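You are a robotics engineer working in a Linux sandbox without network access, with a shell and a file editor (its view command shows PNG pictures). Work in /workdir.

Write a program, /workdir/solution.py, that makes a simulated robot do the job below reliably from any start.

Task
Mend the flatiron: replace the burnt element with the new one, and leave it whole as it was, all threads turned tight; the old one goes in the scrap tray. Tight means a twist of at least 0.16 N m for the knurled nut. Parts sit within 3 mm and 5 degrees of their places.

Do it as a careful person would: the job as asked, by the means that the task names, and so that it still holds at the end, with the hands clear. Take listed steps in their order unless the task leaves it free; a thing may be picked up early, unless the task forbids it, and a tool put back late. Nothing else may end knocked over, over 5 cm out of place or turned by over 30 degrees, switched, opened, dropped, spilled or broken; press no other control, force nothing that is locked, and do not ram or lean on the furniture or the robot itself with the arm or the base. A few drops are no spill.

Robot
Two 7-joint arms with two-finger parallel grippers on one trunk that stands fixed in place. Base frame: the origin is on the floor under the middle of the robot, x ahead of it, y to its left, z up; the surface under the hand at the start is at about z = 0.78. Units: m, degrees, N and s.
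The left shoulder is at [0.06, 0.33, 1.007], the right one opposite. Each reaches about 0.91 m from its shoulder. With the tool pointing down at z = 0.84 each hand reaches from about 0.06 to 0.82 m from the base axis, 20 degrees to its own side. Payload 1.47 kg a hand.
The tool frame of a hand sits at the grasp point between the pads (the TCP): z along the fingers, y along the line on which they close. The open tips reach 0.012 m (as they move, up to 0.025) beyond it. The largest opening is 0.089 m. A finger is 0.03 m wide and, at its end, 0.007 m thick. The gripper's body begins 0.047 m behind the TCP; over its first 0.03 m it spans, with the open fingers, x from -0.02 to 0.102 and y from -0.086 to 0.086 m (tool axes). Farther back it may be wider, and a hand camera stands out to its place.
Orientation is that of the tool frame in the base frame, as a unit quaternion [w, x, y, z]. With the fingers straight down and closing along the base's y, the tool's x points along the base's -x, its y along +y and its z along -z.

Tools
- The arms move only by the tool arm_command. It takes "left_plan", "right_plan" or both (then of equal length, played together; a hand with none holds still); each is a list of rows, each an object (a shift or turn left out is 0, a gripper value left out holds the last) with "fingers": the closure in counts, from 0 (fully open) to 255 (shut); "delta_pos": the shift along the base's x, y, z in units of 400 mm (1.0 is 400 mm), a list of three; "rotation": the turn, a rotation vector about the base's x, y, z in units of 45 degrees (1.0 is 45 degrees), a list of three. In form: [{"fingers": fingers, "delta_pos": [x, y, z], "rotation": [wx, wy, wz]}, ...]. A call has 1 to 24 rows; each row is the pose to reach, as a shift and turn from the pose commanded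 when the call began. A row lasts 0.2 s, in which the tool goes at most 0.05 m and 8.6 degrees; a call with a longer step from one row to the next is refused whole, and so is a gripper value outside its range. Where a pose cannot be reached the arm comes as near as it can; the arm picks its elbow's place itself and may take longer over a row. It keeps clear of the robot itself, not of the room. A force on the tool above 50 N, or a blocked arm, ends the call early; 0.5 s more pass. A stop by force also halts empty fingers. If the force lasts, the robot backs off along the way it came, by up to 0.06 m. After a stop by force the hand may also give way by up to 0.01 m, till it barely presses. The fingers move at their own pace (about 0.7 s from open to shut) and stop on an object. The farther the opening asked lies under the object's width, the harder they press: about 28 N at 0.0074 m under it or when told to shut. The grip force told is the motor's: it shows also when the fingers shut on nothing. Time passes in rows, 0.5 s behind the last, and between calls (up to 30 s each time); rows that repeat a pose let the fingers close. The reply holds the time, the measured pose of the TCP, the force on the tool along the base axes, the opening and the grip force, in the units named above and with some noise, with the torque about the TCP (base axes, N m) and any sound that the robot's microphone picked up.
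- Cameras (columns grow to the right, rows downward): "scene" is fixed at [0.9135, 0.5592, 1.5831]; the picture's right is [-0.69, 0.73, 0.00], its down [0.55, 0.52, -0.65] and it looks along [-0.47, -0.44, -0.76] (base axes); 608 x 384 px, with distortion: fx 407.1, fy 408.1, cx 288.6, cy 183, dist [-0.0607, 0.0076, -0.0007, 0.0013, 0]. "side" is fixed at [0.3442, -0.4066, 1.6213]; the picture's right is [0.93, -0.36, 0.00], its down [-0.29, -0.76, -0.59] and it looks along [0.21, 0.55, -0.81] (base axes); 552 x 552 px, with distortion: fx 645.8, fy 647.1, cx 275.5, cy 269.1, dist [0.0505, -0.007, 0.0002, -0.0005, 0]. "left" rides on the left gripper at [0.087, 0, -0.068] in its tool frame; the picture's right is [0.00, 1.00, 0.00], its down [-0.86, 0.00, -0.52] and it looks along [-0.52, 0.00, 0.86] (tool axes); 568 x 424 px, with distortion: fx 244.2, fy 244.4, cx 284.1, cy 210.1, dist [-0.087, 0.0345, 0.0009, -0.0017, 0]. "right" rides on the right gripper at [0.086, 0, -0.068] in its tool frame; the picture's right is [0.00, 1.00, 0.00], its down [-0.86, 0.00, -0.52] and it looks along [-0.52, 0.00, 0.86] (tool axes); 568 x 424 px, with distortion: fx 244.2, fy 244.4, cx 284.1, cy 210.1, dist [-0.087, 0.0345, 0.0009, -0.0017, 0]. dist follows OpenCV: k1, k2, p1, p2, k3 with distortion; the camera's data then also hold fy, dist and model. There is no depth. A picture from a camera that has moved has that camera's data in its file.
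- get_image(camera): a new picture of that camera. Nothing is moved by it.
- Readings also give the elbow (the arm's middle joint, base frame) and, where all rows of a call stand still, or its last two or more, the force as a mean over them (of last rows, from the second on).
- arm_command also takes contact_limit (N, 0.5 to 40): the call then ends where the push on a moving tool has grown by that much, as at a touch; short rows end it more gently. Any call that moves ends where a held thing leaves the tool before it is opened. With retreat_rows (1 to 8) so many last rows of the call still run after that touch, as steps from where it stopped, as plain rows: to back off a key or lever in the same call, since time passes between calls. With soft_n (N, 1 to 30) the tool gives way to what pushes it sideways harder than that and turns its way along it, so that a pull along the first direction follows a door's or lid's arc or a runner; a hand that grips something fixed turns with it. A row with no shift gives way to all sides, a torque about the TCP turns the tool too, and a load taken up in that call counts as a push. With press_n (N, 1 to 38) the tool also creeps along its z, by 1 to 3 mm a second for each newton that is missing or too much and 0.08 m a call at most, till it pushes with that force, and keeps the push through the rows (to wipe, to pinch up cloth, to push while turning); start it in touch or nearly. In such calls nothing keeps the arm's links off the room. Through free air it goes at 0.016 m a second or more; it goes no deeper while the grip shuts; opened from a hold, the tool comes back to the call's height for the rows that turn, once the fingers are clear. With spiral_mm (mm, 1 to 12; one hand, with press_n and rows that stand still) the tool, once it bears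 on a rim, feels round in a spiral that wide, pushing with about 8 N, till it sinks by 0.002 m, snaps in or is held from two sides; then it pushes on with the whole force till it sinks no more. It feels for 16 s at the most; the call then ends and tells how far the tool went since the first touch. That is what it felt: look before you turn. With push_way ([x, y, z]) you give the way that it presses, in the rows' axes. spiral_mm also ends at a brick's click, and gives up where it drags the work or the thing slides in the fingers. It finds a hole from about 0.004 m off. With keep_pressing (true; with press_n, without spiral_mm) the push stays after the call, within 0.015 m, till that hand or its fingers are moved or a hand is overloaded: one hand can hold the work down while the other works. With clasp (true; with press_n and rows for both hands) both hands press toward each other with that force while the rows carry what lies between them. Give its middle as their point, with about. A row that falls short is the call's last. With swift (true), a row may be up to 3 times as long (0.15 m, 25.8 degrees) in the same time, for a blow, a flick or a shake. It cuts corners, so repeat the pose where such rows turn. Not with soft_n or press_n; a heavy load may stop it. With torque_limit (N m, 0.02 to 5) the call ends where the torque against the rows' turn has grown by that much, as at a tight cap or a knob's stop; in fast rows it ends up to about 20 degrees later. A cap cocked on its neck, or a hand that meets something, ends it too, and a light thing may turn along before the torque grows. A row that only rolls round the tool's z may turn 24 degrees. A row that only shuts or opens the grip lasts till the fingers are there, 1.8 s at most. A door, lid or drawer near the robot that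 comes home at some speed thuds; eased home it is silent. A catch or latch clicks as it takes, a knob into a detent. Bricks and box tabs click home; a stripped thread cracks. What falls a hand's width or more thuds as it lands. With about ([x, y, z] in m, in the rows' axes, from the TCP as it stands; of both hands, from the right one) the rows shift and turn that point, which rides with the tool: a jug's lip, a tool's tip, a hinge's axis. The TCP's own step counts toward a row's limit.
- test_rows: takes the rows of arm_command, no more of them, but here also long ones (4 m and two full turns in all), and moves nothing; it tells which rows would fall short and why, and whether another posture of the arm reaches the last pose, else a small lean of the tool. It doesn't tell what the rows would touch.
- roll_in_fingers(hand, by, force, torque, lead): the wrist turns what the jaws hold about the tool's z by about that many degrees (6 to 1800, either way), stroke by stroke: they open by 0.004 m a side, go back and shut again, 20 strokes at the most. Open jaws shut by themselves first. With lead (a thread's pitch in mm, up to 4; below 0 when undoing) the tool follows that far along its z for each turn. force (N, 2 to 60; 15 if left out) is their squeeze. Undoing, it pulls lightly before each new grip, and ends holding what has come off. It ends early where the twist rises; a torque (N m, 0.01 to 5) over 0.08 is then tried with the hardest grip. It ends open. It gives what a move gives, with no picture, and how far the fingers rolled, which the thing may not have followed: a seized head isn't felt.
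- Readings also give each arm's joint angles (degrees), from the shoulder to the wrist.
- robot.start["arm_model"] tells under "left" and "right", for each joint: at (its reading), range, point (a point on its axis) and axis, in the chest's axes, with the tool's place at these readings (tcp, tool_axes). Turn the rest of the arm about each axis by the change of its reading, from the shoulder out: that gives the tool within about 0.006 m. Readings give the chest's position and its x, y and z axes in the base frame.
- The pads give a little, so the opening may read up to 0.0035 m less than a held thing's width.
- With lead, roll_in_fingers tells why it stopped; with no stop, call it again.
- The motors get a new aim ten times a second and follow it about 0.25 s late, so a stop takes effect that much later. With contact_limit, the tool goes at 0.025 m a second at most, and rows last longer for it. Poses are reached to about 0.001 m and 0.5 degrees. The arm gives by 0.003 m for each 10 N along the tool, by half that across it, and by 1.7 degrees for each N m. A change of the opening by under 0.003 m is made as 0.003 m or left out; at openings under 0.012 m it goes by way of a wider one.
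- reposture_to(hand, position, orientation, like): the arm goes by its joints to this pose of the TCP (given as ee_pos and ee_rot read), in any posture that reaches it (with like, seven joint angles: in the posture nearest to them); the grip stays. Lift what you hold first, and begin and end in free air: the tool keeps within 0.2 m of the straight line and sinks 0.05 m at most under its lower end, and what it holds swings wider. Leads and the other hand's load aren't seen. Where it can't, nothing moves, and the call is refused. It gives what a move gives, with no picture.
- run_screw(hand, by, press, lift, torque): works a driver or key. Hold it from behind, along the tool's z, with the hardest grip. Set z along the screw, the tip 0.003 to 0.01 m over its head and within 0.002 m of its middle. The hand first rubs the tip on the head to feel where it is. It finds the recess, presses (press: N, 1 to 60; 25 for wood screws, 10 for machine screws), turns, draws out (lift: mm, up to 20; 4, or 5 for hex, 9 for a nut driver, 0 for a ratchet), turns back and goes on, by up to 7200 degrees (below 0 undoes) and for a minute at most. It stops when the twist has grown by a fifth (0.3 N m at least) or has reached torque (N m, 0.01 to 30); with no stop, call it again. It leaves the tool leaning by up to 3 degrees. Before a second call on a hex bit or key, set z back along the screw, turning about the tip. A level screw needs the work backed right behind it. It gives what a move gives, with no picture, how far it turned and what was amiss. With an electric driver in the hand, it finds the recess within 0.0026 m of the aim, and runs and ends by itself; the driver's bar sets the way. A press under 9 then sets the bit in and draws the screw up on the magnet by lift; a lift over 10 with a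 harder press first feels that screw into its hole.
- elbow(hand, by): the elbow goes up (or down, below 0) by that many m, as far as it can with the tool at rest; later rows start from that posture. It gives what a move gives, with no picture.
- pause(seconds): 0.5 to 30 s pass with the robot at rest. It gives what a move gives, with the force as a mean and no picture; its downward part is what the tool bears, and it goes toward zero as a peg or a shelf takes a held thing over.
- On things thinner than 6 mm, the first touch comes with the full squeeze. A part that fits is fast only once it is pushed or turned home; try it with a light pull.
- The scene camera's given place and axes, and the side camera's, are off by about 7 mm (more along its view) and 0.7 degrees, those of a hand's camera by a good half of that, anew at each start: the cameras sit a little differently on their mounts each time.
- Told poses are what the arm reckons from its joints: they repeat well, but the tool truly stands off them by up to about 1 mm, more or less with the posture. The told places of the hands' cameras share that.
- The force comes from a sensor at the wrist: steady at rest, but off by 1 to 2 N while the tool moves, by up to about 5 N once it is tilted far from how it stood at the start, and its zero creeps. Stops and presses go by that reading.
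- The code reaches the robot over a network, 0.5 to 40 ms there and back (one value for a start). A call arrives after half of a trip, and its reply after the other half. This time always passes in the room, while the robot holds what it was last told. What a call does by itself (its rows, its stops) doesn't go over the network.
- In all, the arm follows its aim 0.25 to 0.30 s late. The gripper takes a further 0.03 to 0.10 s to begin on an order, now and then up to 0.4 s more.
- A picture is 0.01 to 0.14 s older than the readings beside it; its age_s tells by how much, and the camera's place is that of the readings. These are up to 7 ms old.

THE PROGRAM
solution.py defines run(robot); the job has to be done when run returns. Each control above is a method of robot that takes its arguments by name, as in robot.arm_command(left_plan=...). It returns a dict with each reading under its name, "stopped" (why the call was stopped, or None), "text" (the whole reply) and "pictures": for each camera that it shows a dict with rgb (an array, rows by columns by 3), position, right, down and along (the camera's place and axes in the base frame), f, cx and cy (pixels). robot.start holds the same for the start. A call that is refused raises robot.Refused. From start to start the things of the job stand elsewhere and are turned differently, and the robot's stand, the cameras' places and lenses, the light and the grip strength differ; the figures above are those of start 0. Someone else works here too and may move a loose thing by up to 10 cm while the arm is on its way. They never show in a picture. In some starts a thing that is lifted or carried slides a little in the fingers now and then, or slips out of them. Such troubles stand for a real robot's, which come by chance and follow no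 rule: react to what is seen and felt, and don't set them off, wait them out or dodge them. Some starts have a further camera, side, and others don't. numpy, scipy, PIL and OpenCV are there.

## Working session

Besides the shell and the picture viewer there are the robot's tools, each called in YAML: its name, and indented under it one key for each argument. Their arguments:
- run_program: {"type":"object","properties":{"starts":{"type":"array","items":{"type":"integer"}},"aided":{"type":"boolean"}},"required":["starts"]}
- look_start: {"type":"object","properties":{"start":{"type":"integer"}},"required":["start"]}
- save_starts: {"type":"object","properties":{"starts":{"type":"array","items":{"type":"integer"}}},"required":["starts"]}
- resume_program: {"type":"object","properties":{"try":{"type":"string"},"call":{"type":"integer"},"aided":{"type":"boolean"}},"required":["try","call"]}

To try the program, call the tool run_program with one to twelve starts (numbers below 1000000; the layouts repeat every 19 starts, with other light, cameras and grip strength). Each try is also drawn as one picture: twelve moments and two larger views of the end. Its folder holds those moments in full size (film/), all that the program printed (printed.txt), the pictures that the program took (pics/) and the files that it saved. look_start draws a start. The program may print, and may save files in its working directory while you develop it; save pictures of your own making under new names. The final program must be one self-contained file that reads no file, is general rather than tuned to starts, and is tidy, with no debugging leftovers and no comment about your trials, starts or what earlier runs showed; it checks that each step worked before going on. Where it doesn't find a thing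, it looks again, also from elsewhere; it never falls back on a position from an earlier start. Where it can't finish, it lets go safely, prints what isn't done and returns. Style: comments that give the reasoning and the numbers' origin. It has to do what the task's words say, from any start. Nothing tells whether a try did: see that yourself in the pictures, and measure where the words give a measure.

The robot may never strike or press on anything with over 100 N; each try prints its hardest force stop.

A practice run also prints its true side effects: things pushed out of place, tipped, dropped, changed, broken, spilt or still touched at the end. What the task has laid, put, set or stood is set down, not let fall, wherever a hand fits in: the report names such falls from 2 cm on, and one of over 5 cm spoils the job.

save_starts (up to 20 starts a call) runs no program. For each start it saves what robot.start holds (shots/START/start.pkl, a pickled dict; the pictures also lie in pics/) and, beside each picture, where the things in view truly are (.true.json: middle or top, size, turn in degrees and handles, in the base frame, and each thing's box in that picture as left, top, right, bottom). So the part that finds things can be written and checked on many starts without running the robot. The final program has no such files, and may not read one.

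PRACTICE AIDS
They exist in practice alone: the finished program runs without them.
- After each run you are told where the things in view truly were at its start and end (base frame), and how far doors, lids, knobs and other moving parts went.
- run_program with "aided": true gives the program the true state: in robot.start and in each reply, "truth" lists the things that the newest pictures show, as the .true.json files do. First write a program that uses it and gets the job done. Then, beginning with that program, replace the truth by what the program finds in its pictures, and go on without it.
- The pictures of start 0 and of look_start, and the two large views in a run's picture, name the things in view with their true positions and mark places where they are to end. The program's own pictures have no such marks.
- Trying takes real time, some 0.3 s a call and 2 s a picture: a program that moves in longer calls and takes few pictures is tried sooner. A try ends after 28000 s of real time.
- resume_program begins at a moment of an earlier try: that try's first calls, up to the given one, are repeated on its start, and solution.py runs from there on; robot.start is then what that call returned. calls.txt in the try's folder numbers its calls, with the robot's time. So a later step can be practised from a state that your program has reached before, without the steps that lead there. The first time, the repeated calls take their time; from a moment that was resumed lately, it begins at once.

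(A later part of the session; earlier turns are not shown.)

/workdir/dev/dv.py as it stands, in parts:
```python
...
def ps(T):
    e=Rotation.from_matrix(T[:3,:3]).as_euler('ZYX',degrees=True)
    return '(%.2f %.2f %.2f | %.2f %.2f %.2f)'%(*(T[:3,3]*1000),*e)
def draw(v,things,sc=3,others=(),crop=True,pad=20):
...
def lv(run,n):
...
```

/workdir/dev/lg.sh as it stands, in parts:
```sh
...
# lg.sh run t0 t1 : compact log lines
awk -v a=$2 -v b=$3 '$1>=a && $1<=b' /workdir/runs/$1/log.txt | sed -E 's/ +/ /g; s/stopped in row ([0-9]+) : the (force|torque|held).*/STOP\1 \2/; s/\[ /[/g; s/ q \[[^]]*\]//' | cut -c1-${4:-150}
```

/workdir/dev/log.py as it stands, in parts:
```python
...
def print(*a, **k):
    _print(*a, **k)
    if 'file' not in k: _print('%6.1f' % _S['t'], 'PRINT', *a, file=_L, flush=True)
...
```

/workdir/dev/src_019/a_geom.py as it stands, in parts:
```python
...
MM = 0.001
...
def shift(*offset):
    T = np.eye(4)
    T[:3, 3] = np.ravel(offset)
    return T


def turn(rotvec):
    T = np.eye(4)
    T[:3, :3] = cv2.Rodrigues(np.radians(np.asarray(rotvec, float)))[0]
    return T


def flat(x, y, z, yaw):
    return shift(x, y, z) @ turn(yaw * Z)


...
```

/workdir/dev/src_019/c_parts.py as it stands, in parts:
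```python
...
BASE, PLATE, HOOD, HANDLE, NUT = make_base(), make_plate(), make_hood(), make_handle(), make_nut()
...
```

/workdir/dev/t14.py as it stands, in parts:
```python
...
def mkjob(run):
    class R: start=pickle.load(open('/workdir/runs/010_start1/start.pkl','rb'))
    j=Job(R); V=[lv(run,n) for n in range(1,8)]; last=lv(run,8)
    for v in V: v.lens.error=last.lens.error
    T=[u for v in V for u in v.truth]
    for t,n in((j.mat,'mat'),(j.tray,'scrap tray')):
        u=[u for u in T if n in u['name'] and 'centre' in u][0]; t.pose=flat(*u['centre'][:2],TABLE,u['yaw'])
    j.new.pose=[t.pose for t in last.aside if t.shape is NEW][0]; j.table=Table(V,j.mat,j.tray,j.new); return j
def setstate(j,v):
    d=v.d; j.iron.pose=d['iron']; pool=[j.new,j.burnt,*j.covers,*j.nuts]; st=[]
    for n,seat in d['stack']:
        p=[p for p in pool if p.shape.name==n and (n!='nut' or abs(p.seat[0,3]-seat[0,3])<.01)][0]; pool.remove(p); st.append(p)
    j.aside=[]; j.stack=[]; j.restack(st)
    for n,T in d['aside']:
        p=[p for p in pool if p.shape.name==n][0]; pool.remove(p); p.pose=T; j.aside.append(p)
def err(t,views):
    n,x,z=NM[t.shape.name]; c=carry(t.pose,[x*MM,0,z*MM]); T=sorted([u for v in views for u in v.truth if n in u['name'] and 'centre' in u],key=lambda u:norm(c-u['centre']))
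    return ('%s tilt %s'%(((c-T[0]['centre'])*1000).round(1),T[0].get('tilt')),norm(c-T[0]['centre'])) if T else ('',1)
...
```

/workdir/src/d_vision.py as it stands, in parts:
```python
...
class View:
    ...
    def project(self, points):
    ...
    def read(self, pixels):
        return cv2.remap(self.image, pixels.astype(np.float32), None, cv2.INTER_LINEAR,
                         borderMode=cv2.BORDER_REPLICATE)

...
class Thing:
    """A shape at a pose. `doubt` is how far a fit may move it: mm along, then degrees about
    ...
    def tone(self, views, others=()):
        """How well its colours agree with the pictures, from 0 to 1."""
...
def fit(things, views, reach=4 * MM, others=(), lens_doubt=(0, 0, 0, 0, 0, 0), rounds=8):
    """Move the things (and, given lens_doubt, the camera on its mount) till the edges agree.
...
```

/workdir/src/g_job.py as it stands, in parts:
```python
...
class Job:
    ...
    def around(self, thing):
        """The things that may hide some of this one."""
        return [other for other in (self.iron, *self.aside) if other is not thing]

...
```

run_program:
  starts: [380,382,385,386,387,389,390,391,394,395,397,398]
  aided: true

```text
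start 380: the program ran to its end; ended at 958 s after 484 calls; force stops 0; side effects: none; picture: runs/022_start380/film.png
truly, at the start (base frame, m): flatiron base middle [0.539, 0.17, 0.843], turned -91.0 degrees; new element middle [0.489, 0.404, 0.8], turned 176.0 degrees; chrome hood middle [0.539, 0.17, 0.812], turned -91.0 degrees; red flatiron handle middle [0.54, 0.189, 0.853], turned -91.0 degrees; knurled nut middle [0.54, 0.23, 0.894], turned -91.0 degrees; knurled nut middle [0.538, 0.13, 0.894], turned -91.0 degrees; scrap top [0.537, -0.113, 0.784], turned -91.0 degrees; element rest middle [0.553, 0.438, 0.788], turned -65.0 degrees; grey silicone mat middle [0.539, 0.17, 0.782], turned -91.0 degrees; scrap tray middle [0.537, -0.113, 0.791], turned -91.0 degrees; flatiron leaflet middle [0.82, 0.267, 0.913], turned -78.0 degrees
truly, at the end (base frame, m): flatiron base middle [0.538, 0.172, 0.843], turned -92.0 degrees; new element middle [0.538, 0.173, 0.8], turned -92.0 degrees; chrome hood middle [0.539, 0.173, 0.812], turned -92.0 degrees; red flatiron handle middle [0.54, 0.192, 0.853], turned -92.0 degrees; knurled nut middle [0.54, 0.232, 0.894], turned 79.0 degrees; knurled nut middle [0.537, 0.132, 0.894], turned 96.0 degrees; burnt element middle [0.537, -0.122, 0.792], turned -91.0 degrees; scrap top [0.537, -0.113, 0.784], turned -91.0 degrees; element rest middle [0.553, 0.438, 0.788], turned -64.0 degrees; grey silicone mat middle [0.539, 0.171, 0.782], turned -91.0 degrees
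SCENARIO real burnt element
burnt element: INJECTED
SCENARIO real pressure plate
pressure plate: INJECTED
SCENARIO real nut
nut: INJECTED
The flatiron is mended, and the burnt element is in the scrap tray.
end t 957.5 pictures 68

start 382: the program ran to its end; ended at 677 s after 293 calls; force stops 0; side effects: none; picture: runs/022_start382/film.png
truly, at the start (base frame, m): flatiron base middle [0.731, 0.202, 0.843], turned -93.0 degrees; new element middle [0.702, 0.558, 0.804], turned 164.0 degrees; chrome hood middle [0.731, 0.202, 0.812], turned -93.0 degrees; red flatiron handle middle [0.732, 0.221, 0.853], turned -93.0 degrees; knurled nut middle [0.734, 0.261, 0.894], turned -93.0 degrees; knurled nut middle [0.729, 0.161, 0.894], turned -93.0 degrees; scrap top [0.692, -0.136, 0.784], turned -76.0 degrees; scrap tray middle [0.692, -0.136, 0.791], turned -76.0 degrees
truly, at the end (base frame, m): flatiron base middle [0.715, 0.206, 0.843], turned -93.0 degrees; new element middle [0.702, 0.558, 0.804], turned 164.0 degrees; chrome hood middle [0.715, 0.206, 0.812], turned -93.0 degrees; red flatiron handle middle [0.715, 0.225, 0.853], turned -93.0 degrees; knurled nut middle [0.759, 0.457, 0.792], turned -116.0 degrees; knurled nut middle [0.713, 0.165, 0.894], turned -93.0 degrees; scrap top [0.692, -0.136, 0.784], turned -76.0 degrees
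truly, parts that move: large fibre router front antenna turns from 4 (shut) to 95 (open) degrees: 4.4 at the start, 4.4 to 4.4 on the way, 4.4 at the end
SCENARIO real nut
nut: INJECTED
nut: the nut could not be made out
nut: the nut could not be made out
nut: the nut could not be made out
nut: the fingers did not get round it
nut: the fingers did not get round it
nut: the nut could not be made out
nut: the nut could not be made out
nut: the nut could not be made out
nut: the nut could not be made out
Stopped: the nut could not be put in its place. Not done: taking off the nut, taking off the nut, taking off the handle, taking off the hood, taking off the pressure plate, scrapping the burnt element, fitting the new element, fitting the pressure plate, fitting the hood, fitting the handle, screwing a nut on, screwing a nut on.
end t 676.9 pictures 81

start 385: the program ran to its end; ended at 985 s after 495 calls; force stops 0; side effects: none; picture: runs/022_start385/film.png
truly, at the start (base frame, m): flatiron base middle [0.641, 0.144, 0.843], turned -61.0 degrees; new element middle [0.641, 0.389, 0.805], turned -32.0 degrees; chrome hood middle [0.641, 0.144, 0.812], turned -61.0 degrees; red flatiron handle middle [0.632, 0.161, 0.853], turned -61.0 degrees; knurled nut middle [0.613, 0.197, 0.894], turned -61.0 degrees; knurled nut middle [0.661, 0.109, 0.894], turned -61.0 degrees; scrap top [0.655, -0.186, 0.784], turned -82.0 degrees; grey silicone mat middle [0.641, 0.144, 0.782], turned -61.0 degrees; element rest middle [0.646, 0.422, 0.788], turned -79.0 degrees; scrap tray middle [0.655, -0.186, 0.791], turned -82.0 degrees
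truly, at the end (base frame, m): flatiron base middle [0.64, 0.145, 0.843], turned -62.0 degrees; new element middle [0.639, 0.145, 0.8], turned -62.0 degrees; chrome hood middle [0.64, 0.144, 0.812], turned -62.0 degrees; red flatiron handle middle [0.63, 0.162, 0.853], turned -62.0 degrees; knurled nut middle [0.612, 0.197, 0.894], turned 103.0 degrees; knurled nut middle [0.659, 0.109, 0.894], turned 158.0 degrees; burnt element middle [0.657, -0.202, 0.792], turned -82.0 degrees; scrap top [0.655, -0.186, 0.784], turned -82.0 degrees; element rest middle [0.646, 0.422, 0.788], turned -79.0 degrees
truly, parts that move: large fibre router front antenna turns from 4 (shut) to 95 (open) degrees: 4.4 at the start, 4.4 to 4.4 on the way, 4.4 at the end; bit case lid turns from 0 (shut) to 165 (open) degrees: -0 at the start, -0 to -0 on the way, -0 at the end
SCENARIO real nut
nut: INJECTED
SCENARIO real new element
new element: INJECTED
SCENARIO real nut
nut: INJECTED
The flatiron is mended, and the burnt element is in the scrap tray.
end t 985.1 pictures 68

start 386: the program ran to its end; ended at 1034 s after 543 calls; force stops 0; side effects: none; picture: runs/022_start386/film.png
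truly, at the start (base frame, m): flatiron base middle [0.712, 0.124, 0.843], turned -100.0 degrees; new element middle [0.737, 0.375, 0.804], turned -126.0 degrees; chrome hood middle [0.712, 0.124, 0.812], turned -100.0 degrees; red flatiron handle middle [0.715, 0.143, 0.853], turned -100.0 degrees; knurled nut middle [0.722, 0.183, 0.894], turned -100.0 degrees; knurled nut middle [0.705, 0.084, 0.894], turned -100.0 degrees; scrap top [0.741, -0.152, 0.784], turned -90.0 degrees
truly, at the end (base frame, m): flatiron base middle [0.693, 0.131, 0.843], turned -101.0 degrees; new element middle [0.694, 0.131, 0.8], turned -101.0 degrees; chrome hood middle [0.694, 0.13, 0.812], turned -101.0 degrees; red flatiron handle middle [0.698, 0.15, 0.853], turned -101.0 degrees; knurled nut middle [0.705, 0.189, 0.894], turned 69.0 degrees; knurled nut middle [0.685, 0.091, 0.894], turned 80.0 degrees; burnt element middle [0.748, -0.164, 0.792], turned -90.0 degrees; scrap top [0.741, -0.152, 0.784], turned -90.0 degrees
SCENARIO real nut
nut: INJECTED
SCENARIO real handle
handle: INJECTED
SCENARIO real burnt element
burnt element: INJECTED
nut: the fingers did not get round it
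The flatiron is mended, and the burnt element is in the scrap tray.
end t 1034.0 pictures 72

start 387: the program ran to its end; ended at 958 s after 495 calls; force stops 0; side effects: none; picture: runs/022_start387/film.png
truly, at the start (base frame, m): flatiron base middle [0.611, 0.102, 0.843], turned -74.0 degrees; new element middle [0.651, 0.438, 0.8], turned 149.0 degrees; chrome hood middle [0.611, 0.102, 0.812], turned -74.0 degrees; red flatiron handle middle [0.606, 0.12, 0.853], turned -74.0 degrees; knurled nut middle [0.595, 0.159, 0.894], turned -74.0 degrees; knurled nut middle [0.623, 0.063, 0.894], turned -74.0 degrees; scrap top [0.641, -0.238, 0.784], turned -85.0 degrees; grey silicone mat middle [0.611, 0.102, 0.782], turned -74.0 degrees
truly, at the end (base frame, m): flatiron base middle [0.609, 0.103, 0.843], turned -74.0 degrees; new element middle [0.609, 0.103, 0.8], turned -74.0 degrees; chrome hood middle [0.609, 0.102, 0.812], turned -74.0 degrees; red flatiron handle middle [0.604, 0.122, 0.853], turned -74.0 degrees; knurled nut middle [0.593, 0.16, 0.894], turned 65.0 degrees; knurled nut middle [0.62, 0.064, 0.894], turned 130.0 degrees; burnt element middle [0.654, -0.249, 0.792], turned -90.0 degrees; scrap top [0.641, -0.238, 0.784], turned -85.0 degrees; element rest middle [0.7, 0.416, 0.788], turned -90.0 degrees
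truly, parts that move: large fibre router front antenna turns from 4 (shut) to 95 (open) degrees: 4.4 at the start, 4.4 to 4.4 on the way, 4.4 at the end; bit case lid turns from 0 (shut) to 165 (open) degrees: -0 at the start, -0 to -0 on the way, -0 at the end
SCENARIO real nut
nut: INJECTED
SCENARIO real handle
handle: INJECTED
SCENARIO real new element
new element: INJECTED
The flatiron is mended, and the burnt element is in the scrap tray.
end t 957.9 pictures 69

start 389: the program ran to its end; ended at 1023 s after 528 calls; force stops 0; side effects: none; picture: runs/022_start389/film.png
truly, at the start (base frame, m): flatiron base middle [0.586, 0.191, 0.843], turned -70.0 degrees; new element middle [0.592, 0.486, 0.805], turned -62.0 degrees; chrome hood middle [0.586, 0.191, 0.812], turned -70.0 degrees; red flatiron handle middle [0.58, 0.209, 0.853], turned -70.0 degrees; knurled nut middle [0.566, 0.247, 0.894], turned -70.0 degrees; knurled nut middle [0.6, 0.153, 0.894], turned -70.0 degrees; scrap top [0.547, -0.097, 0.784], turned -88.0 degrees; scrap tray middle [0.547, -0.097, 0.791], turned -88.0 degrees
truly, at the end (base frame, m): flatiron base middle [0.587, 0.193, 0.843], turned -71.0 degrees; new element middle [0.588, 0.194, 0.8], turned -72.0 degrees; chrome hood middle [0.588, 0.193, 0.812], turned -71.0 degrees; red flatiron handle middle [0.582, 0.211, 0.853], turned -72.0 degrees; knurled nut middle [0.568, 0.25, 0.894], turned 135.0 degrees; knurled nut middle [0.6, 0.155, 0.894], turned 138.0 degrees; burnt element middle [0.548, -0.105, 0.792], turned -88.0 degrees; scrap top [0.547, -0.097, 0.784], turned -88.0 degrees; grey silicone mat middle [0.586, 0.192, 0.782], turned -70.0 degrees; element rest middle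 [0.633, 0.482, 0.788], turned -95.0 degrees
truly, parts that move: large fibre router front antenna turns from 4 (shut) to 95 (open) degrees: 4.4 at the start, 4.4 to 4.4 on the way, 4.4 at the end; bit case lid turns from 0 (shut) to 165 (open) degrees: -0 at the start, -0 to -0 on the way, -0 at the end
SCENARIO real nut
nut: INJECTED
SCENARIO real new element
new element: INJECTED
SCENARIO real nut
nut: INJECTED
The flatiron is mended, and the burnt element is in the scrap tray.
end t 1022.7 pictures 74

start 390: the program ran to its end; ended at 1598 s after 834 calls; force stops 0; side effects: none; picture: runs/022_start390/film.png
truly, at the start (base frame, m): flatiron base middle [0.707, 0.108, 0.843], turned -78.0 degrees; new element middle [0.697, 0.428, 0.804], turned 152.0 degrees; chrome hood middle [0.707, 0.108, 0.812], turned -78.0 degrees; red flatiron handle middle [0.703, 0.127, 0.853], turned -78.0 degrees; knurled nut middle [0.694, 0.167, 0.894], turned -78.0 degrees; knurled nut middle [0.715, 0.069, 0.894], turned -78.0 degrees; scrap top [0.746, -0.197, 0.784], turned -85.0 degrees
truly, at the end (base frame, m): flatiron base middle [0.685, 0.118, 0.843], turned -78.0 degrees; new element middle [0.685, 0.119, 0.8], turned -78.0 degrees; chrome hood middle [0.685, 0.118, 0.812], turned -79.0 degrees; red flatiron handle middle [0.681, 0.138, 0.853], turned -79.0 degrees; knurled nut middle [0.683, 0.262, 0.786], turned 116.0 degrees; knurled nut middle [0.608, 0.037, 0.786], turned 53.0 degrees; burnt element middle [0.75, -0.214, 0.792], turned -84.0 degrees; scrap top [0.746, -0.197, 0.784], turned -85.0 degrees
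SCENARIO real nut
nut: INJECTED
SCENARIO real nut
nut: INJECTED
hood: it slipped out of the fingers
SCENARIO real nut
nut: INJECTED
nut: it did not come to rest on its seat
nut: it did not come to rest on its seat
nut: it did not come to rest on its seat
nut: the fingers did not get round it
nut: it did not come to rest on its seat
nut: it did not come to rest on its seat
nut: it did not come to rest on its seat
nut: it did not come to rest on its seat
nut: it did not come to rest on its seat
Stopped: the nut could not be put in its place. Not done: screwing a nut on, screwing a nut on.
end t 1597.8 pictures 130

start 391: the program ran to its end; ended at 1614 s after 943 calls; force stops 1, the hardest at 50 N; side effects: none; picture: runs/022_start391/film.png
truly, at the start (base frame, m): flatiron base middle [0.523, 0.102, 0.843], turned -93.0 degrees; new element middle [0.619, 0.405, 0.802], turned -171.0 degrees; chrome hood middle [0.523, 0.102, 0.812], turned -93.0 degrees; red flatiron handle middle [0.525, 0.121, 0.853], turned -93.0 degrees; knurled nut middle [0.527, 0.161, 0.894], turned -93.0 degrees; knurled nut middle [0.521, 0.062, 0.894], turned -93.0 degrees; scrap top [0.59, -0.216, 0.784], turned -80.0 degrees; grey silicone mat middle [0.523, 0.102, 0.782], turned -93.0 degrees; scrap tray middle [0.59, -0.216, 0.791], turned -80.0 degrees; element rest middle [0.628, 0.362, 0.788], turned -80.0 degrees
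truly, at the end (base frame, m): flatiron base middle [0.523, 0.102, 0.843], turned -94.0 degrees; new element middle [0.523, 0.103, 0.8], turned -94.0 degrees; chrome hood middle [0.523, 0.102, 0.812], turned -93.0 degrees; red flatiron handle middle [0.525, 0.121, 0.853], turned -94.0 degrees; knurled nut middle [0.652, 0.232, 0.786], turned 29.0 degrees; knurled nut middle [0.525, 0.449, 0.786], turned 118.0 degrees; burnt element middle [0.594, -0.23, 0.792], turned -80.0 degrees; scrap top [0.59, -0.216, 0.784], turned -80.0 degrees; element rest middle [0.631, 0.36, 0.788], turned -81.0 degrees; grey silicone mat middle [0.524, 0.102, 0.782], turned -93.0 degrees
truly, parts that move: large fibre router front antenna turns from 4 (shut) to 95 (open) degrees: 4.4 at the start, 4.4 to 4.4 on the way, 4.4 at the end
SCENARIO real nut
nut: INJECTED
pressure plate: the fingers did not get round it
SCENARIO real handle
handle: INJECTED
nut: the fingers did not get round it
nut: it did not come to rest on its seat
nut: it did not come to rest on its seat
nut: it did not come to rest on its seat
nut: it did not come to rest on its seat
nut: it did not come to rest on its seat
nut: it did not come to rest on its seat
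nut: it did not come to rest on its seat
nut: it did not come to rest on its seat
nut: it did not come to rest on its seat
Stopped: the nut could not be put in its place. Not done: screwing a nut on, screwing a nut on.
end t 1613.5 pictures 156

start 394: the program ran to its end; ended at 726 s after 293 calls; force stops 0; side effects: none; picture: runs/022_start394/film.png
truly, at the start (base frame, m): flatiron base middle [0.572, 0.194, 0.843], turned -93.0 degrees; new element middle [0.567, 0.517, 0.798], turned -154.0 degrees; chrome hood middle [0.572, 0.194, 0.812], turned -93.0 degrees; red flatiron handle middle [0.573, 0.213, 0.853], turned -93.0 degrees; knurled nut middle [0.575, 0.253, 0.894], turned -93.0 degrees; knurled nut middle [0.57, 0.153, 0.894], turned -93.0 degrees; scrap top [0.579, -0.135, 0.784], turned -92.0 degrees; scrap tray middle [0.579, -0.135, 0.791], turned -92.0 degrees; grey silicone mat middle [0.572, 0.194, 0.782], turned -93.0 degrees
truly, at the end (base frame, m): flatiron base middle [0.572, 0.194, 0.843], turned -93.0 degrees; new element middle [0.567, 0.517, 0.798], turned -154.0 degrees; chrome hood middle [0.572, 0.194, 0.812], turned -93.0 degrees; red flatiron handle middle [0.573, 0.213, 0.853], turned -93.0 degrees; knurled nut middle [0.64, 0.231, 0.796], turned 80.0 degrees; knurled nut middle [0.57, 0.153, 0.894], turned -93.0 degrees; scrap top [0.579, -0.135, 0.784], turned -92.0 degrees; grey silicone mat middle [0.572, 0.194, 0.782], turned -93.0 degrees; element rest middle [0.66, 0.452, 0.788], turned -89.0 degrees
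truly, parts that move: large fibre router front antenna turns from 4 (shut) to 95 (open) degrees: 4.4 at the start, 4.4 to 4.4 on the way, 4.4 at the end; bit case lid turns from 0 (shut) to 165 (open) degrees: -0 at the start, -0 to -0 on the way, -0 at the end
SCENARIO real nut
nut: INJECTED
nut: the fingers did not get round it
nut: the fingers did not get round it
nut: the nut could not be made out
nut: the nut could not be made out
nut: the nut could not be made out
nut: the fingers did not get round it
nut: the nut could not be made out
nut: the nut could not be made out
nut: the nut could not be made out
Stopped: the nut could not be put in its place. Not done: taking off the nut, taking off the nut, taking off the handle, taking off the hood, taking off the pressure plate, scrapping the burnt element, fitting the new element, fitting the pressure plate, fitting the hood, fitting the handle, screwing a nut on, screwing a nut on.
end t 725.9 pictures 82

start 395: the program ran to its end; ended at 1638 s after 892 calls; force stops 0; side effects: none; picture: runs/022_start395/film.png
truly, at the start (base frame, m): flatiron base middle [0.663, 0.079, 0.843], turned -80.0 degrees; new element middle [0.663, 0.438, 0.804], turned 98.0 degrees; chrome hood middle [0.663, 0.079, 0.812], turned -80.0 degrees; red flatiron handle middle [0.66, 0.097, 0.853], turned -80.0 degrees; knurled nut middle [0.653, 0.137, 0.894], turned -80.0 degrees; knurled nut middle [0.67, 0.039, 0.894], turned -80.0 degrees; scrap top [0.652, -0.202, 0.784], turned -87.0 degrees; scrap tray middle [0.652, -0.202, 0.791], turned -87.0 degrees
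truly, at the end (base frame, m): flatiron base middle [0.664, 0.079, 0.843], turned -80.0 degrees; new element middle [0.664, 0.08, 0.8], turned -80.0 degrees; chrome hood middle [0.665, 0.08, 0.812], turned -80.0 degrees; red flatiron handle middle [0.661, 0.099, 0.853], turned -80.0 degrees; knurled nut middle [0.654, 0.138, 0.894], turned 114.0 degrees; knurled nut middle [0.562, 0.045, 0.786], turned -81.0 degrees; burnt element middle [0.653, -0.217, 0.792], turned -87.0 degrees; scrap top [0.652, -0.202, 0.784], turned -87.0 degrees; element rest middle [0.715, 0.388, 0.788], turned -58.0 degrees
SCENARIO real nut
nut: INJECTED
burnt element: it slipped out of the fingers
SCENARIO real pressure plate
pressure plate: INJECTED
SCENARIO real hood
hood: INJECTED
nut: it did not come to rest on its seat
nut: it did not come to rest on its seat
nut: it did not come to rest on its seat
nut: it did not come to rest on its seat
nut: it did not come to rest on its seat
nut: it did not come to rest on its seat
nut: it did not come to rest on its seat
nut: it did not come to rest on its seat
nut: it did not come to rest on its seat
nut: it did not come to rest on its seat
Stopped: the nut could not be put in its place. Not done: screwing a nut on.
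end t 1637.8 pictures 143

start 397: the program ran to its end; ended at 844 s after 351 calls; force stops 0; side effects: di nut0 on the floor; picture: runs/022_start397/film.png
truly, at the start (base frame, m): flatiron base middle [0.683, 0.251, 0.843], turned -79.0 degrees; new element middle [0.683, 0.526, 0.803], turned 55.0 degrees; chrome hood middle [0.683, 0.251, 0.812], turned -79.0 degrees; red flatiron handle middle [0.679, 0.269, 0.853], turned -79.0 degrees; knurled nut middle [0.671, 0.309, 0.894], turned -79.0 degrees; knurled nut middle [0.691, 0.211, 0.894], turned -79.0 degrees; scrap top [0.631, -0.085, 0.784], turned -95.0 degrees; scrap tray middle [0.631, -0.085, 0.791], turned -95.0 degrees
truly, at the end (base frame, m): flatiron base middle [0.683, 0.251, 0.843], turned -79.0 degrees; new element middle [0.683, 0.526, 0.803], turned 56.0 degrees; chrome hood middle [0.683, 0.251, 0.812], turned -79.0 degrees; red flatiron handle middle [0.679, 0.27, 0.853], turned -79.0 degrees; knurled nut middle [0.28, 0.4, 0.006], turned -12.0 degrees; knurled nut middle [0.691, 0.211, 0.894], turned -79.0 degrees; scrap top [0.631, -0.085, 0.784], turned -95.0 degrees; grey silicone mat middle [0.683, 0.251, 0.782], turned -79.0 degrees
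truly, parts that move: large fibre router front antenna turns from 4 (shut) to 95 (open) degrees: 4.4 at the start, 4.4 to 4.4 on the way, 4.4 at the end
SCENARIO real nut
nut: INJECTED
nut: the fingers did not get round it
nut: the fingers did not get round it
nut: the fingers did not get round it
nut: the fingers did not get round it
nut: the nut could not be made out
nut: the nut could not be made out
nut: the nut could not be made out
nut: the fingers did not get round it
nut: the nut could not be made out
Stopped: the nut could not be put in its place. Not done: taking off the nut, taking off the nut, taking off the handle, taking off the hood, taking off the pressure plate, scrapping the burnt element, fitting the new element, fitting the pressure plate, fitting the hood, fitting the handle, screwing a nut on, screwing a nut on.
end t 844.0 pictures 94

start 398: the program ran to its end; ended at 980 s after 495 calls; force stops 0; side effects: none; picture: runs/022_start398/film.png
truly, at the start (base frame, m): flatiron base middle [0.602, 0.23, 0.843], turned -103.0 degrees; new element middle [0.63, 0.565, 0.804], turned 112.0 degrees; chrome hood middle [0.602, 0.23, 0.812], turned -103.0 degrees; red flatiron handle middle [0.607, 0.248, 0.853], turned -103.0 degrees; knurled nut middle [0.616, 0.288, 0.894], turned -103.0 degrees; knurled nut middle [0.593, 0.19, 0.894], turned -103.0 degrees; scrap top [0.63, -0.077, 0.784], turned -92.0 degrees; element rest middle [0.66, 0.515, 0.788], turned -71.0 degrees; grey silicone mat middle [0.603, 0.23, 0.782], turned -103.0 degrees
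truly, at the end (base frame, m): flatiron base middle [0.603, 0.23, 0.843], turned -103.0 degrees; new element middle [0.604, 0.231, 0.8], turned -103.0 degrees; chrome hood middle [0.604, 0.23, 0.812], turned -103.0 degrees; red flatiron handle middle [0.608, 0.249, 0.853], turned -103.0 degrees; knurled nut middle [0.616, 0.288, 0.894], turned 58.0 degrees; knurled nut middle [0.594, 0.191, 0.894], turned 65.0 degrees; burnt element middle [0.631, -0.085, 0.792], turned -92.0 degrees; scrap top [0.63, -0.077, 0.784], turned -92.0 degrees; grey silicone mat middle [0.603, 0.23, 0.782], turned -103.0 degrees; element rest middle [0.66, 0.515, 0.788], turned -71.0 degrees
truly, parts that move: bit case lid turns from 0 (shut) to 165 (open) degrees: -0 at the start, -0 to -0 on the way, -0 at the end; large fibre router front antenna turns from 4 (shut) to 95 (open) degrees: 4.4 at the start, 4.4 to 4.4 on the way, 4.4 at the end
SCENARIO real nut
nut: INJECTED
SCENARIO real hood
hood: INJECTED
SCENARIO real new element
new element: INJECTED
The flatiron is mended, and the burnt element is in the scrap tray.
end t 979.9 pictures 67
```

```bash
cd /workdir; for s in 390 391 395 380 385 386 387 389 398; do echo "== $s: $(grep -E 'FIT nut' runs/022_start$s/log.txt | grep -oE 'tilt [0-9]+' | uniq | tr '\n' ' ' | sed 's/tilt //g' | cut -c1-150)"; done; awk '/FASTEN/{n++} n==2&&/MOUNT/{f=1} f' runs/022_start395/log.txt | sed -E 's/ +/ /g; s/ q \[[^]]*\]//; s/stopped in row ([0-9]+) : the (force|torque|held).*/STOP\1 \2/' | cut -c1-150 | head -24;  awk '/FASTEN/{n++} n==1&&/MOUNT/{f=1} f' runs/022_start395/log.txt | sed -E 's/ +/ /g; s/ q \[[^]]*\]//; s/stopped in row ([0-9]+) : the (force|torque|held).*/STOP\1 \2/' | cut -c1-150 | sed -n 9,22p
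```

```text
== 390: 180 0 180 179 180 179 180 179 180 179 180 179 180 179 180 179 180 179 180 
== 391: 180 0 180 179 180 179 178 180 179 178 179 180 179 180 179 180 179 180 179 178 180 179 178 180 178 180 
== 395: 0 180 179 180 179 180 179 180 179 180 179 180 179 180 179 180 179 180 179 180 179 180 
== 380: 0 
== 385: 0 
== 386: 0 
== 387: 0 
== 389: 0 2 0 1 0 1 0 
== 398: 0 2 0 
 926.6 MOUNT nut
 930.1 . (671.7 39.9 949.0 | -80.3 -0.2 -0.1) lag [ 0.1 -0.3 -0.5] F [ 0.3 0.8 -0.7] tz 0.01 op 25.6 28.0 
 930.1 MEASURE_HOLD
 931.2 . (671.7 39.9 949.0 | -80.0 -0.2 -0.1) lag [ 0.1 -0.3 -0.5] F [ 0.4 0.9 -0.8] tz 0.0 op 25.6 28.3 
 931.2 look 69
 931.2 FIT nut [69] g1 score 0.68 tone 0.39 seen 67 (671.7 39.7 922.0 | -80.0 -1.2 -0.2) ERR [-0.3 0.9 0. ] yaw -120.0 tilt 180
 931.2 => hold - nominal (0.1 0.1 0.5 | 0.0 -1.1 -0.0) cpu 0.2
 931.2 FIT iron [69] g1 score 0.54 tone 0.59 seen 422 (662.6 89.3 784.5 | -80.2 0.0 0.0) ERR [0.2 0.9 0.5] yaw -0.2 tilt 0
 933.4 . (671.5 39.5 933.5 | -80.0 1.2 0.2) lag [-0.1 -0.3 0. ] F [ 0.9 1. -0.6] tz 0.0 op 25.6 28.2 
 935.5 . (671.4 39.7 920.3 | -80.0 1.2 0.2) lag [-0.2 -0.1 -0.2] F [ 0.5 1. -0.6] tz 0.01 op 25.6 27.7 
 935.5 MEASURE_HOLD
 936.5 . (671.5 39.7 920.5 | -80.0 1.2 0.2) lag [-0.1 -0.1 0. ] F [ 0.5 1. -0.8] tz 0.0 op 25.6 27.7 
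 936.5 look 70
 936.5 FIT nut [70] g1 score 0.70 tone 0.35 seen 67 (671.7 39.7 893.8 | -80.0 -0.4 0.1) ERR [ 0.6 -0.3 0.8] yaw -120.0 tilt 179
 936.5 => hold - nominal (0.6 0.1 0.9 | 0.0 -1.7 -0.0) cpu 0.2
 938.2 . (671.7 39.8 915.5 | -80.0 1.2 0.2) lag [0.1 0. 0.3] F [0.6 0.9 0.2] tz 0.01 op 25.6 28.1 STOP4 force
 939.1 . (671.6 39.8 915.5 | -80.0 1.2 0.2) lag [-0.1 0. 0.3] F [0.8 0.8 0.3] tz 0.01 op 25.6 27.7 
 939.1 PRINT nut: it did not come to rest on its seat
 941.3 . (671.4 39.8 949.2 | -80.0 1.2 0.2) lag [-0.3 0. -0.3] F [ 0.3 0.8 -0.9] tz 0.01 op 25.6 27.4 
 941.3 PARK nut
 944.8 . (562.2 45.3 949.4 | 170.2 0.0 0.0) lag [-0.3 0.3 -0.1] F [ 0.5 0.8 -0.7] tz 0.0 op 25.6 28.1 
 944.8 MEASURE_HOLD
 945.8 . (562.4 45.2 949.5 | 170.2 0.0 0.0) lag [-0.1 0.2 0. ] F [ 0.5 0.9 -0.7] tz 0.0 op 25.6 27.1 
 945.8 look 71
 821.5 . (654.5 136.8 933.7 | -79.9 1.3 0.3) lag [ 0.4 -0.4 -0.6] F [ 0.2 0.6 -0.4] tz 0.01 op 24.8 27.9 
 823.3 . (653.7 137.1 927.6 | -79.9 1.4 0.2) lag [-0.4 -0.1 6.3] F [ 0.2 0.9 -0.7] tz 0.01 op 24.8 28.1 STOP6 force
 824.8 . (653.7 138.1 921.5 | -79.9 1.4 0.2) lag [0. 1. 0.2] F [ 0.4 1.7 -0.8] tz 0.0 op 24.8 27.6 
 824.8 MEASURE_HOLD
 825.8 . (653.7 138.1 921.5 | -79.9 1.4 0.2) lag [0. 1. 0.2] F [ 0.4 2.1 -1.1] tz -0.01 op 24.8 27.9 
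 825.8 look 65
 825.8 FIT nut [65] g1 score 0.82 tone 0.51 seen 62 (654.0 137.7 894.9 | -80.0 -2.4 0.2) 
 825.8 => hold - nominal (1.1 0.1 0.9 | 0.0 -3.8 -0.0) cpu 0.4
 827.3 . (653.7 138.1 921.5 | -80.0 1.4 0.2) lag [0. 1. 6.3] F [ 0.1 1.6 -0.1] tz 0.0 op 24.8 27.9 STOP3 force
 827.3 RELEASE
 828.6 . (654.6 137.6 921.5 | -80.0 1.4 0.2) lag [ 0.9 -0.5 0. ] F [0.4 0.5 0. ] tz 0.0 op 55.2 0.1 
 829.5 . (654.4 137.5 950.0 | -80.0 1.3 0.3) lag [ 0.7 -0.6 -0. ] F [0.3 0.7 0. ] tz 0.0 op 55.2 0.0 
 829.5 RELEASE
 829.5 FIND iron
```

```bash
cd /workdir; f() { awk -v p="$2" '$0~p{f=1} f' runs/022_start$1/log.txt | grep -E "$4" | sed -E 's/ +/ /g; s/ lag.*op / op /; s/ q \[[^]]*\]//; s/stopped in row.*/STOP/' | cut -c1-140 | head -$3; }; echo == 382; f 382 "SCENARIO" 8 "FIT|GRIP|PRINT"; awk '/SCENARIO/{f=1} f&&/PICK/{g=1} g' runs/022_start382/log.txt | sed -E 's/ +/ /g; s/ q \[[^]]*\]//; s/stopped in row.*/STOP/'| cut -c1-150 | head -9;  echo == 394; f 394 "SCENARIO" 8 "FIT|GRIP|PRINT";  awk '/SCENARIO/{f=1} f&&/PICK/{g=1} g' runs/022_start394/log.txt | sed -E 's/ +/ /g; s/ q \[[^]]*\]//; s/stopped in row.*/STOP/'| cut -c1-150 | head -10; echo == 391; grep -n -B12 -A6 "50 N" runs/022_start391/log.txt | sed -E 's/ +/ /g; s/ q \[[^]]*\]//'| cut -c1-170 | head -30
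```

```text
== 382
 156.1 PRINT nut: INJECTED
 172.1 FIT nut [11, 12, 13] g26 score 0.33 tone 0.57 seen 247 (716.6 444.0 796.7 | -26.0 1.7 -50.4) ERR [-40.3 -8.8 8.5] yaw 90.8 tilt 90
 189.4 FIT nut [11, 12, 13, 14, 15] g26 score 0.79 tone 0.78 seen 94 (955.1 278.5 873.8 | 154.5 -1.4 0.5) ERR [242.2 113.4 -14.2] yaw -112.5
 189.4 GRIP 135 (14.4 8.3 24.5 | -150.0 -60.0 0.0) -> (939.1 277.1 898.8 | 4.0 -58.5 0.6)
 216.1 FIT nut [16] g1 score 0.00 tone 0.50 seen 0 (955.1 278.5 873.8 | 154.5 -1.4 0.5) ERR [242.2 113.4 -14.2] yaw -112.5 tilt 0
 216.1 FIT nut [16] g4 score 0.39 tone 0.29 seen 89 (1004.3 315.9 782.0 | 154.5 0.0 -0.0) ERR [ 245.3 -141.1 -4. ] yaw -89.5 tilt 90
 216.1 FIT nut [16] g1 score 0.39 tone 0.30 seen 89 (1006.4 316.4 780.0 | 154.5 0.0 0.0) ERR [ 247.4 -140.6 -6. ] yaw -89.5 tilt 90
 218.9 FIT nut [17] g1 score 0.00 tone 0.05 seen 26 (1006.4 316.3 780.0 | 154.5 -0.0 -0.0) ERR [ 247.4 -140.7 -6. ] yaw -89.5 tilt 90
 381.0 PICK nut
 381.0 GRIP 3 (0.0 14.6 13.0 | -90.0 -89.9 -0.0) -> (752.7 460.0 807.5 | 153.6 0.0 0.0)
 382.0 . (731.3 456.5 949.7 | 153.5 0.1 0.2) lag [ 0.2 0.6 -0.3] F [0.5 0. 0.1] tz -0.01 op 54.9 0.0 
 382.0 GRASP nut
 387.4 . (752.6 460.8 837.2 | 153.5 0.1 0.2) lag [-0.1 0.8 -0.3] F [0.3 0.1 0.4] tz -0.01 op 54.9 0.2 
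 389.3 . (752.9 460.2 817.6 | 153.5 -0.0 0.4) lag [ 0.2 0.2 10.1] F [-0.1 0. 1.6] tz -0.02 op 55.2 0.2 STOP
 389.3 PRINT nut: the fingers did not get round it
 389.3 RELEASE
 390.4 . (752.8 460.5 847.9 | 153.5 0.1 -0.1) lag [-0.1 0.3 0.3] F [0.8 0.1 0.3] tz -0.01 op 54.9 0.1 
== 394
 146.5 PRINT nut: INJECTED
 162.6 FIT nut [10, 11, 12] g26 score 0.55 tone 0.62 seen 117 (622.6 233.8 796.1 | 79.5 0.3 87.5) ERR [-11.5 1.7 0.3] yaw -0.7 tilt 90
 162.6 GRIP -1 (-0.1 14.3 6.6 | -89.7 -87.5 0.0) -> (628.5 232.7 810.6 | -10.5 0.0 0.0)
 176.0 FIT nut [13] g1 score 0.37 tone 0.66 seen 66 (622.6 233.8 796.1 | 79.5 0.3 87.5) ERR [-11.5 1.7 0.3] yaw -0.8 tilt 90
 176.0 FIT nut [13] g4 score 0.37 tone 0.67 seen 66 (622.6 233.8 796.1 | 79.5 0.3 87.5) ERR [-11.5 1.7 0.4] yaw -0.8 tilt 90
 176.0 GRIP -1 (-0.1 14.3 6.6 | -89.7 -87.5 -0.0) -> (628.5 232.7 810.7 | -10.5 0.0 0.0)
 181.7 PRINT nut: the fingers did not get round it
 195.6 FIT nut [14, 15, 16] g26 score 0.62 tone 0.48 seen 152 (621.9 233.4 796.8 | -100.7 -0.2 -90.8) ERR [-12.2 1.2 0.7] yaw 179.1 tilt 90
 176.0 PICK nut
 176.0 GRIP -1 (-0.1 14.3 6.6 | -89.7 -87.5 -0.0) -> (628.5 232.7 810.7 | -10.5 0.0 0.0)
 176.0 GRASP nut
 181.7 . (628.8 232.5 839.4 | -10.3 0.2 -0.1) lag [ 0.3 -0.2 8.8] F [ 0. -0.2 0.7] tz 0.01 op 54.9 0.2 STOP
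 181.7 PRINT nut: the fingers did not get round it
 181.7 RELEASE
 183.1 . (628.2 232.6 950.1 | -10.3 0.1 -0.1) lag [-0.6 0.1 0.1] F [-0.1 -0.3 0. ] tz 0.0 op 54.9 0.1 
 183.1 HUNT nut
 184.1 . (628.0 232.7 985.5 | -10.3 0.1 -0.1) lag [-0.8 0.2 0.5] F [-0.1 -0.2 0.2] tz 0.0 op 54.9 0.1 
 186.3 . (622.4 233.8 990.1 | -89.6 -0.2 0.2) lag [-0.2 0. 0.1] F [-0.3 -0.1 -0.1] tz 0.0 op 54.9 0.0 
== 391
662- 798.4 FIT iron [62] g1 score 0.64 tone 0.49 seen 386 (523.8 111.6 783.5 | -93.8 0.0 0.0) ERR [ 0.2 0.1 -0.5] yaw -0.8 tilt 0
663- 798.4 FIND nut
664- 800.0 . (523.2 111.7 985.4 | -93.7 -0.1 -0.1) lag [-0.8 0.1 0.4] F [ 0.2 -0.1 0.1] tz -0.01 op 55.1 0.2 
665- 801.2 . (650.3 231.7 984.4 | -80.0 -0.2 -0.3) lag [ 0.5 -0. -0.6] F [ 0.2 -0.2 0.5] tz -0.01 op 55.1 0.0 
666- 802.4 . (649.9 231.6 949.8 | -80.1 -0.1 -0.2) lag [ 0.1 -0.1 -0.2] F [0.2 0. 0.1] tz -0.01 op 55.1 0.1 
667- 803.4 . (650.0 231.6 949.9 | -80.1 -0.1 -0.2) lag [ 0.2 -0.1 -0.1] F [0.2 0. 0. ] tz -0.01 op 55.1 0.1 
668- 803.4 look 63
669- 803.4 FIT nut [63] g1 score 0.67 tone 0.86 seen 87 (649.8 231.9 787.9 | -80.0 0.0 0.2) ERR [ 0.7 -3.1 7.9] yaw -118.0 tilt 180
670- 803.4 PICK nut
671- 803.4 GRASP nut
672- 809.0 . (650.1 231.8 830.3 | -80.1 -0.1 -0.2) lag [ 0.4 -0.1 -0.1] F [-0.2 0. 0.3] tz -0.01 op 55.1 0.0 
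673- 810.4 . (649.8 232.0 815.2 | -80.0 -0.3 0.2) lag [ 0.1 0.1 -0.2] F [ 0.2 0. -0.1] tz -0.01 op 55.1 0.0 
674: 811.6 . (649.7 231.8 816.5 | -80.0 -0.2 0.1) lag [ 0. -0.1 1.1] F [0. 0. 1.4] tz -0.01 op 0.0 17.7 stopped in row 2 : the force on the tool passed its limit at 50 N 
675- 811.6 PRINT nut: the fingers did not get round it
676- 811.6 RELEASE
677- 813.0 . (649.9 232.0 816.3 | -80.0 -0.1 0.2) lag [ 0.2 0.2 -0.2] F [ 0. -0.2 0.1] tz -0.02 op 55.1 0.1 
678- 813.9 . (650.6 232.1 846.8 | -80.0 -0.1 0.2) lag [0.9 0.3 0.3] F [0.3 0.1 0.1] tz -0.03 op 55.1 0.1 
679- 815.3 . (650.2 231.7 950.3 | -80.0 -0.1 0.2) lag [ 0.5 -0.1 0.3] F [0. 0.1 0.1] tz -0.02 op 55.1 0.1 
680- 815.3 HUNT nut
```

```bash
cd /workdir; cat > /tmp/a.py <<'P'
__name__='x'; exec(open('/workdir/dev/t14.py').read())
run='022_start394'; j=mkjob(run); V=[lv(run,n) for n in (10,11,12)]
for v in V: v.lens=V[0].lens
setstate(j,V[0]); t=j.nuts[0]; oth=j.around(t)
A=flat(.6226,.2338,.7961,79.5)@turn(87.5*X); ims=[]
for T in (A,A@shift(0,0,.012), A@shift(0,0,.024)@turn(180*X)):
    f=fit([Thing(NUT,T,(3,3,3,4,4,0))],V,2*MM,oth); print(ps(f.pose),'%.2f %.2f %d'%(f.score,f.tone(V,oth),f.seen),err(f,V)[0])
    for v in V:
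        c=v.project(np.array([[.634,.232,.796]]))[0]*5; im=draw(v,[f],5,oth,False); x,y=c.astype(int); ims.append(im[max(y-130,0):y+130,max(x-150,0):x+150])
ims=[cv2.resize(i,(300,260)) for i in ims]
cv2.imwrite('/workdir/v/n394.png',np.vstack([np.hstack(ims[k:k+3]) for k in (0,3)]))
P
python3 /tmp/a.py
```

```text
(622.58 233.73 796.10 | 79.60 0.00 87.59) 0.55 0.62 115 [-11.5   1.6   0.4] tilt 90
(633.83 231.61 796.58 | 80.11 0.00 90.16) 0.69 0.26 234 [-0.3 -0.4  0.6] tilt 90
(645.70 229.55 796.61 | 80.06 0.00 -90.01) 0.68 0.02 252 [-0.2 -0.4  0.6] tilt 90
```

View /workdir/v/n394.png

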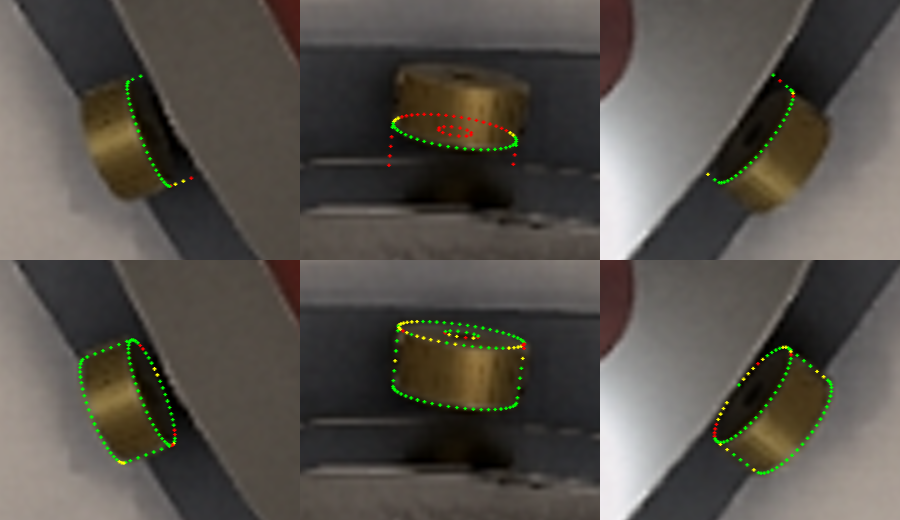

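```bash
cd /workdir; ls; cat build.sh; wc -l src/*; ls dev; ls runs | tail -20
```

```text
build.sh
dev
pics
runs
shots
solution.py
src
start0
v
#!/bin/bash
# ./build.sh [dev [extra.py]] -> solution.py
cd /workdir
python3 - "$@" <<'P'
import glob,sys
s='\n'.join(open(f).read() for f in sorted(glob.glob('src/[a-g]_*.py')))
if len(sys.argv)>1:
    for f in ['dev/log.py']+sys.argv[2:]: s+='\n'+open(f).read()
compile(s,'solution.py','exec'); open('solution.py','w').write(s); print(s.count('\n'),'lines')
P
   85 src/a_geom.py
  112 src/b_shape.py
   92 src/c_parts.py
  291 src/d_vision.py
  175 src/e_hand.py
  135 src/f_table.py
  672 src/g_job.py
 1562 total
dv.py
e1.py
e2.py
e3.py
e4.py
e5.py
e6.py
e7.py
e8.py
e9.py
ed.py
lg.sh
lib0.py
log.py
mont.py
mv.py
o1.py
s1.py
sc.py
shapefit.py
shapefit2.py
shapefit3.py
slips.py
sm.sh
smoke.py
src_013
src_016
src_017
src_018
src_019
t1.py
t10.py
t11.py
t12.py
t13.py
t14.py
t2.py
t3.py
t4.py
t5.py
t6.py
t7.py
t8.py
t9.py
vis0.py
x1.py
x_d1.py
x_d2.py
x_d3.py
x_drop.py
021_start16
021_start190
021_start200
021_start203
021_start207
021_start3
021_start4
021_start8
022_start380
022_start382
022_start385
022_start386
022_start387
022_start389
022_start390
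022_start391
022_start394
022_start395
022_start397
022_start398
```

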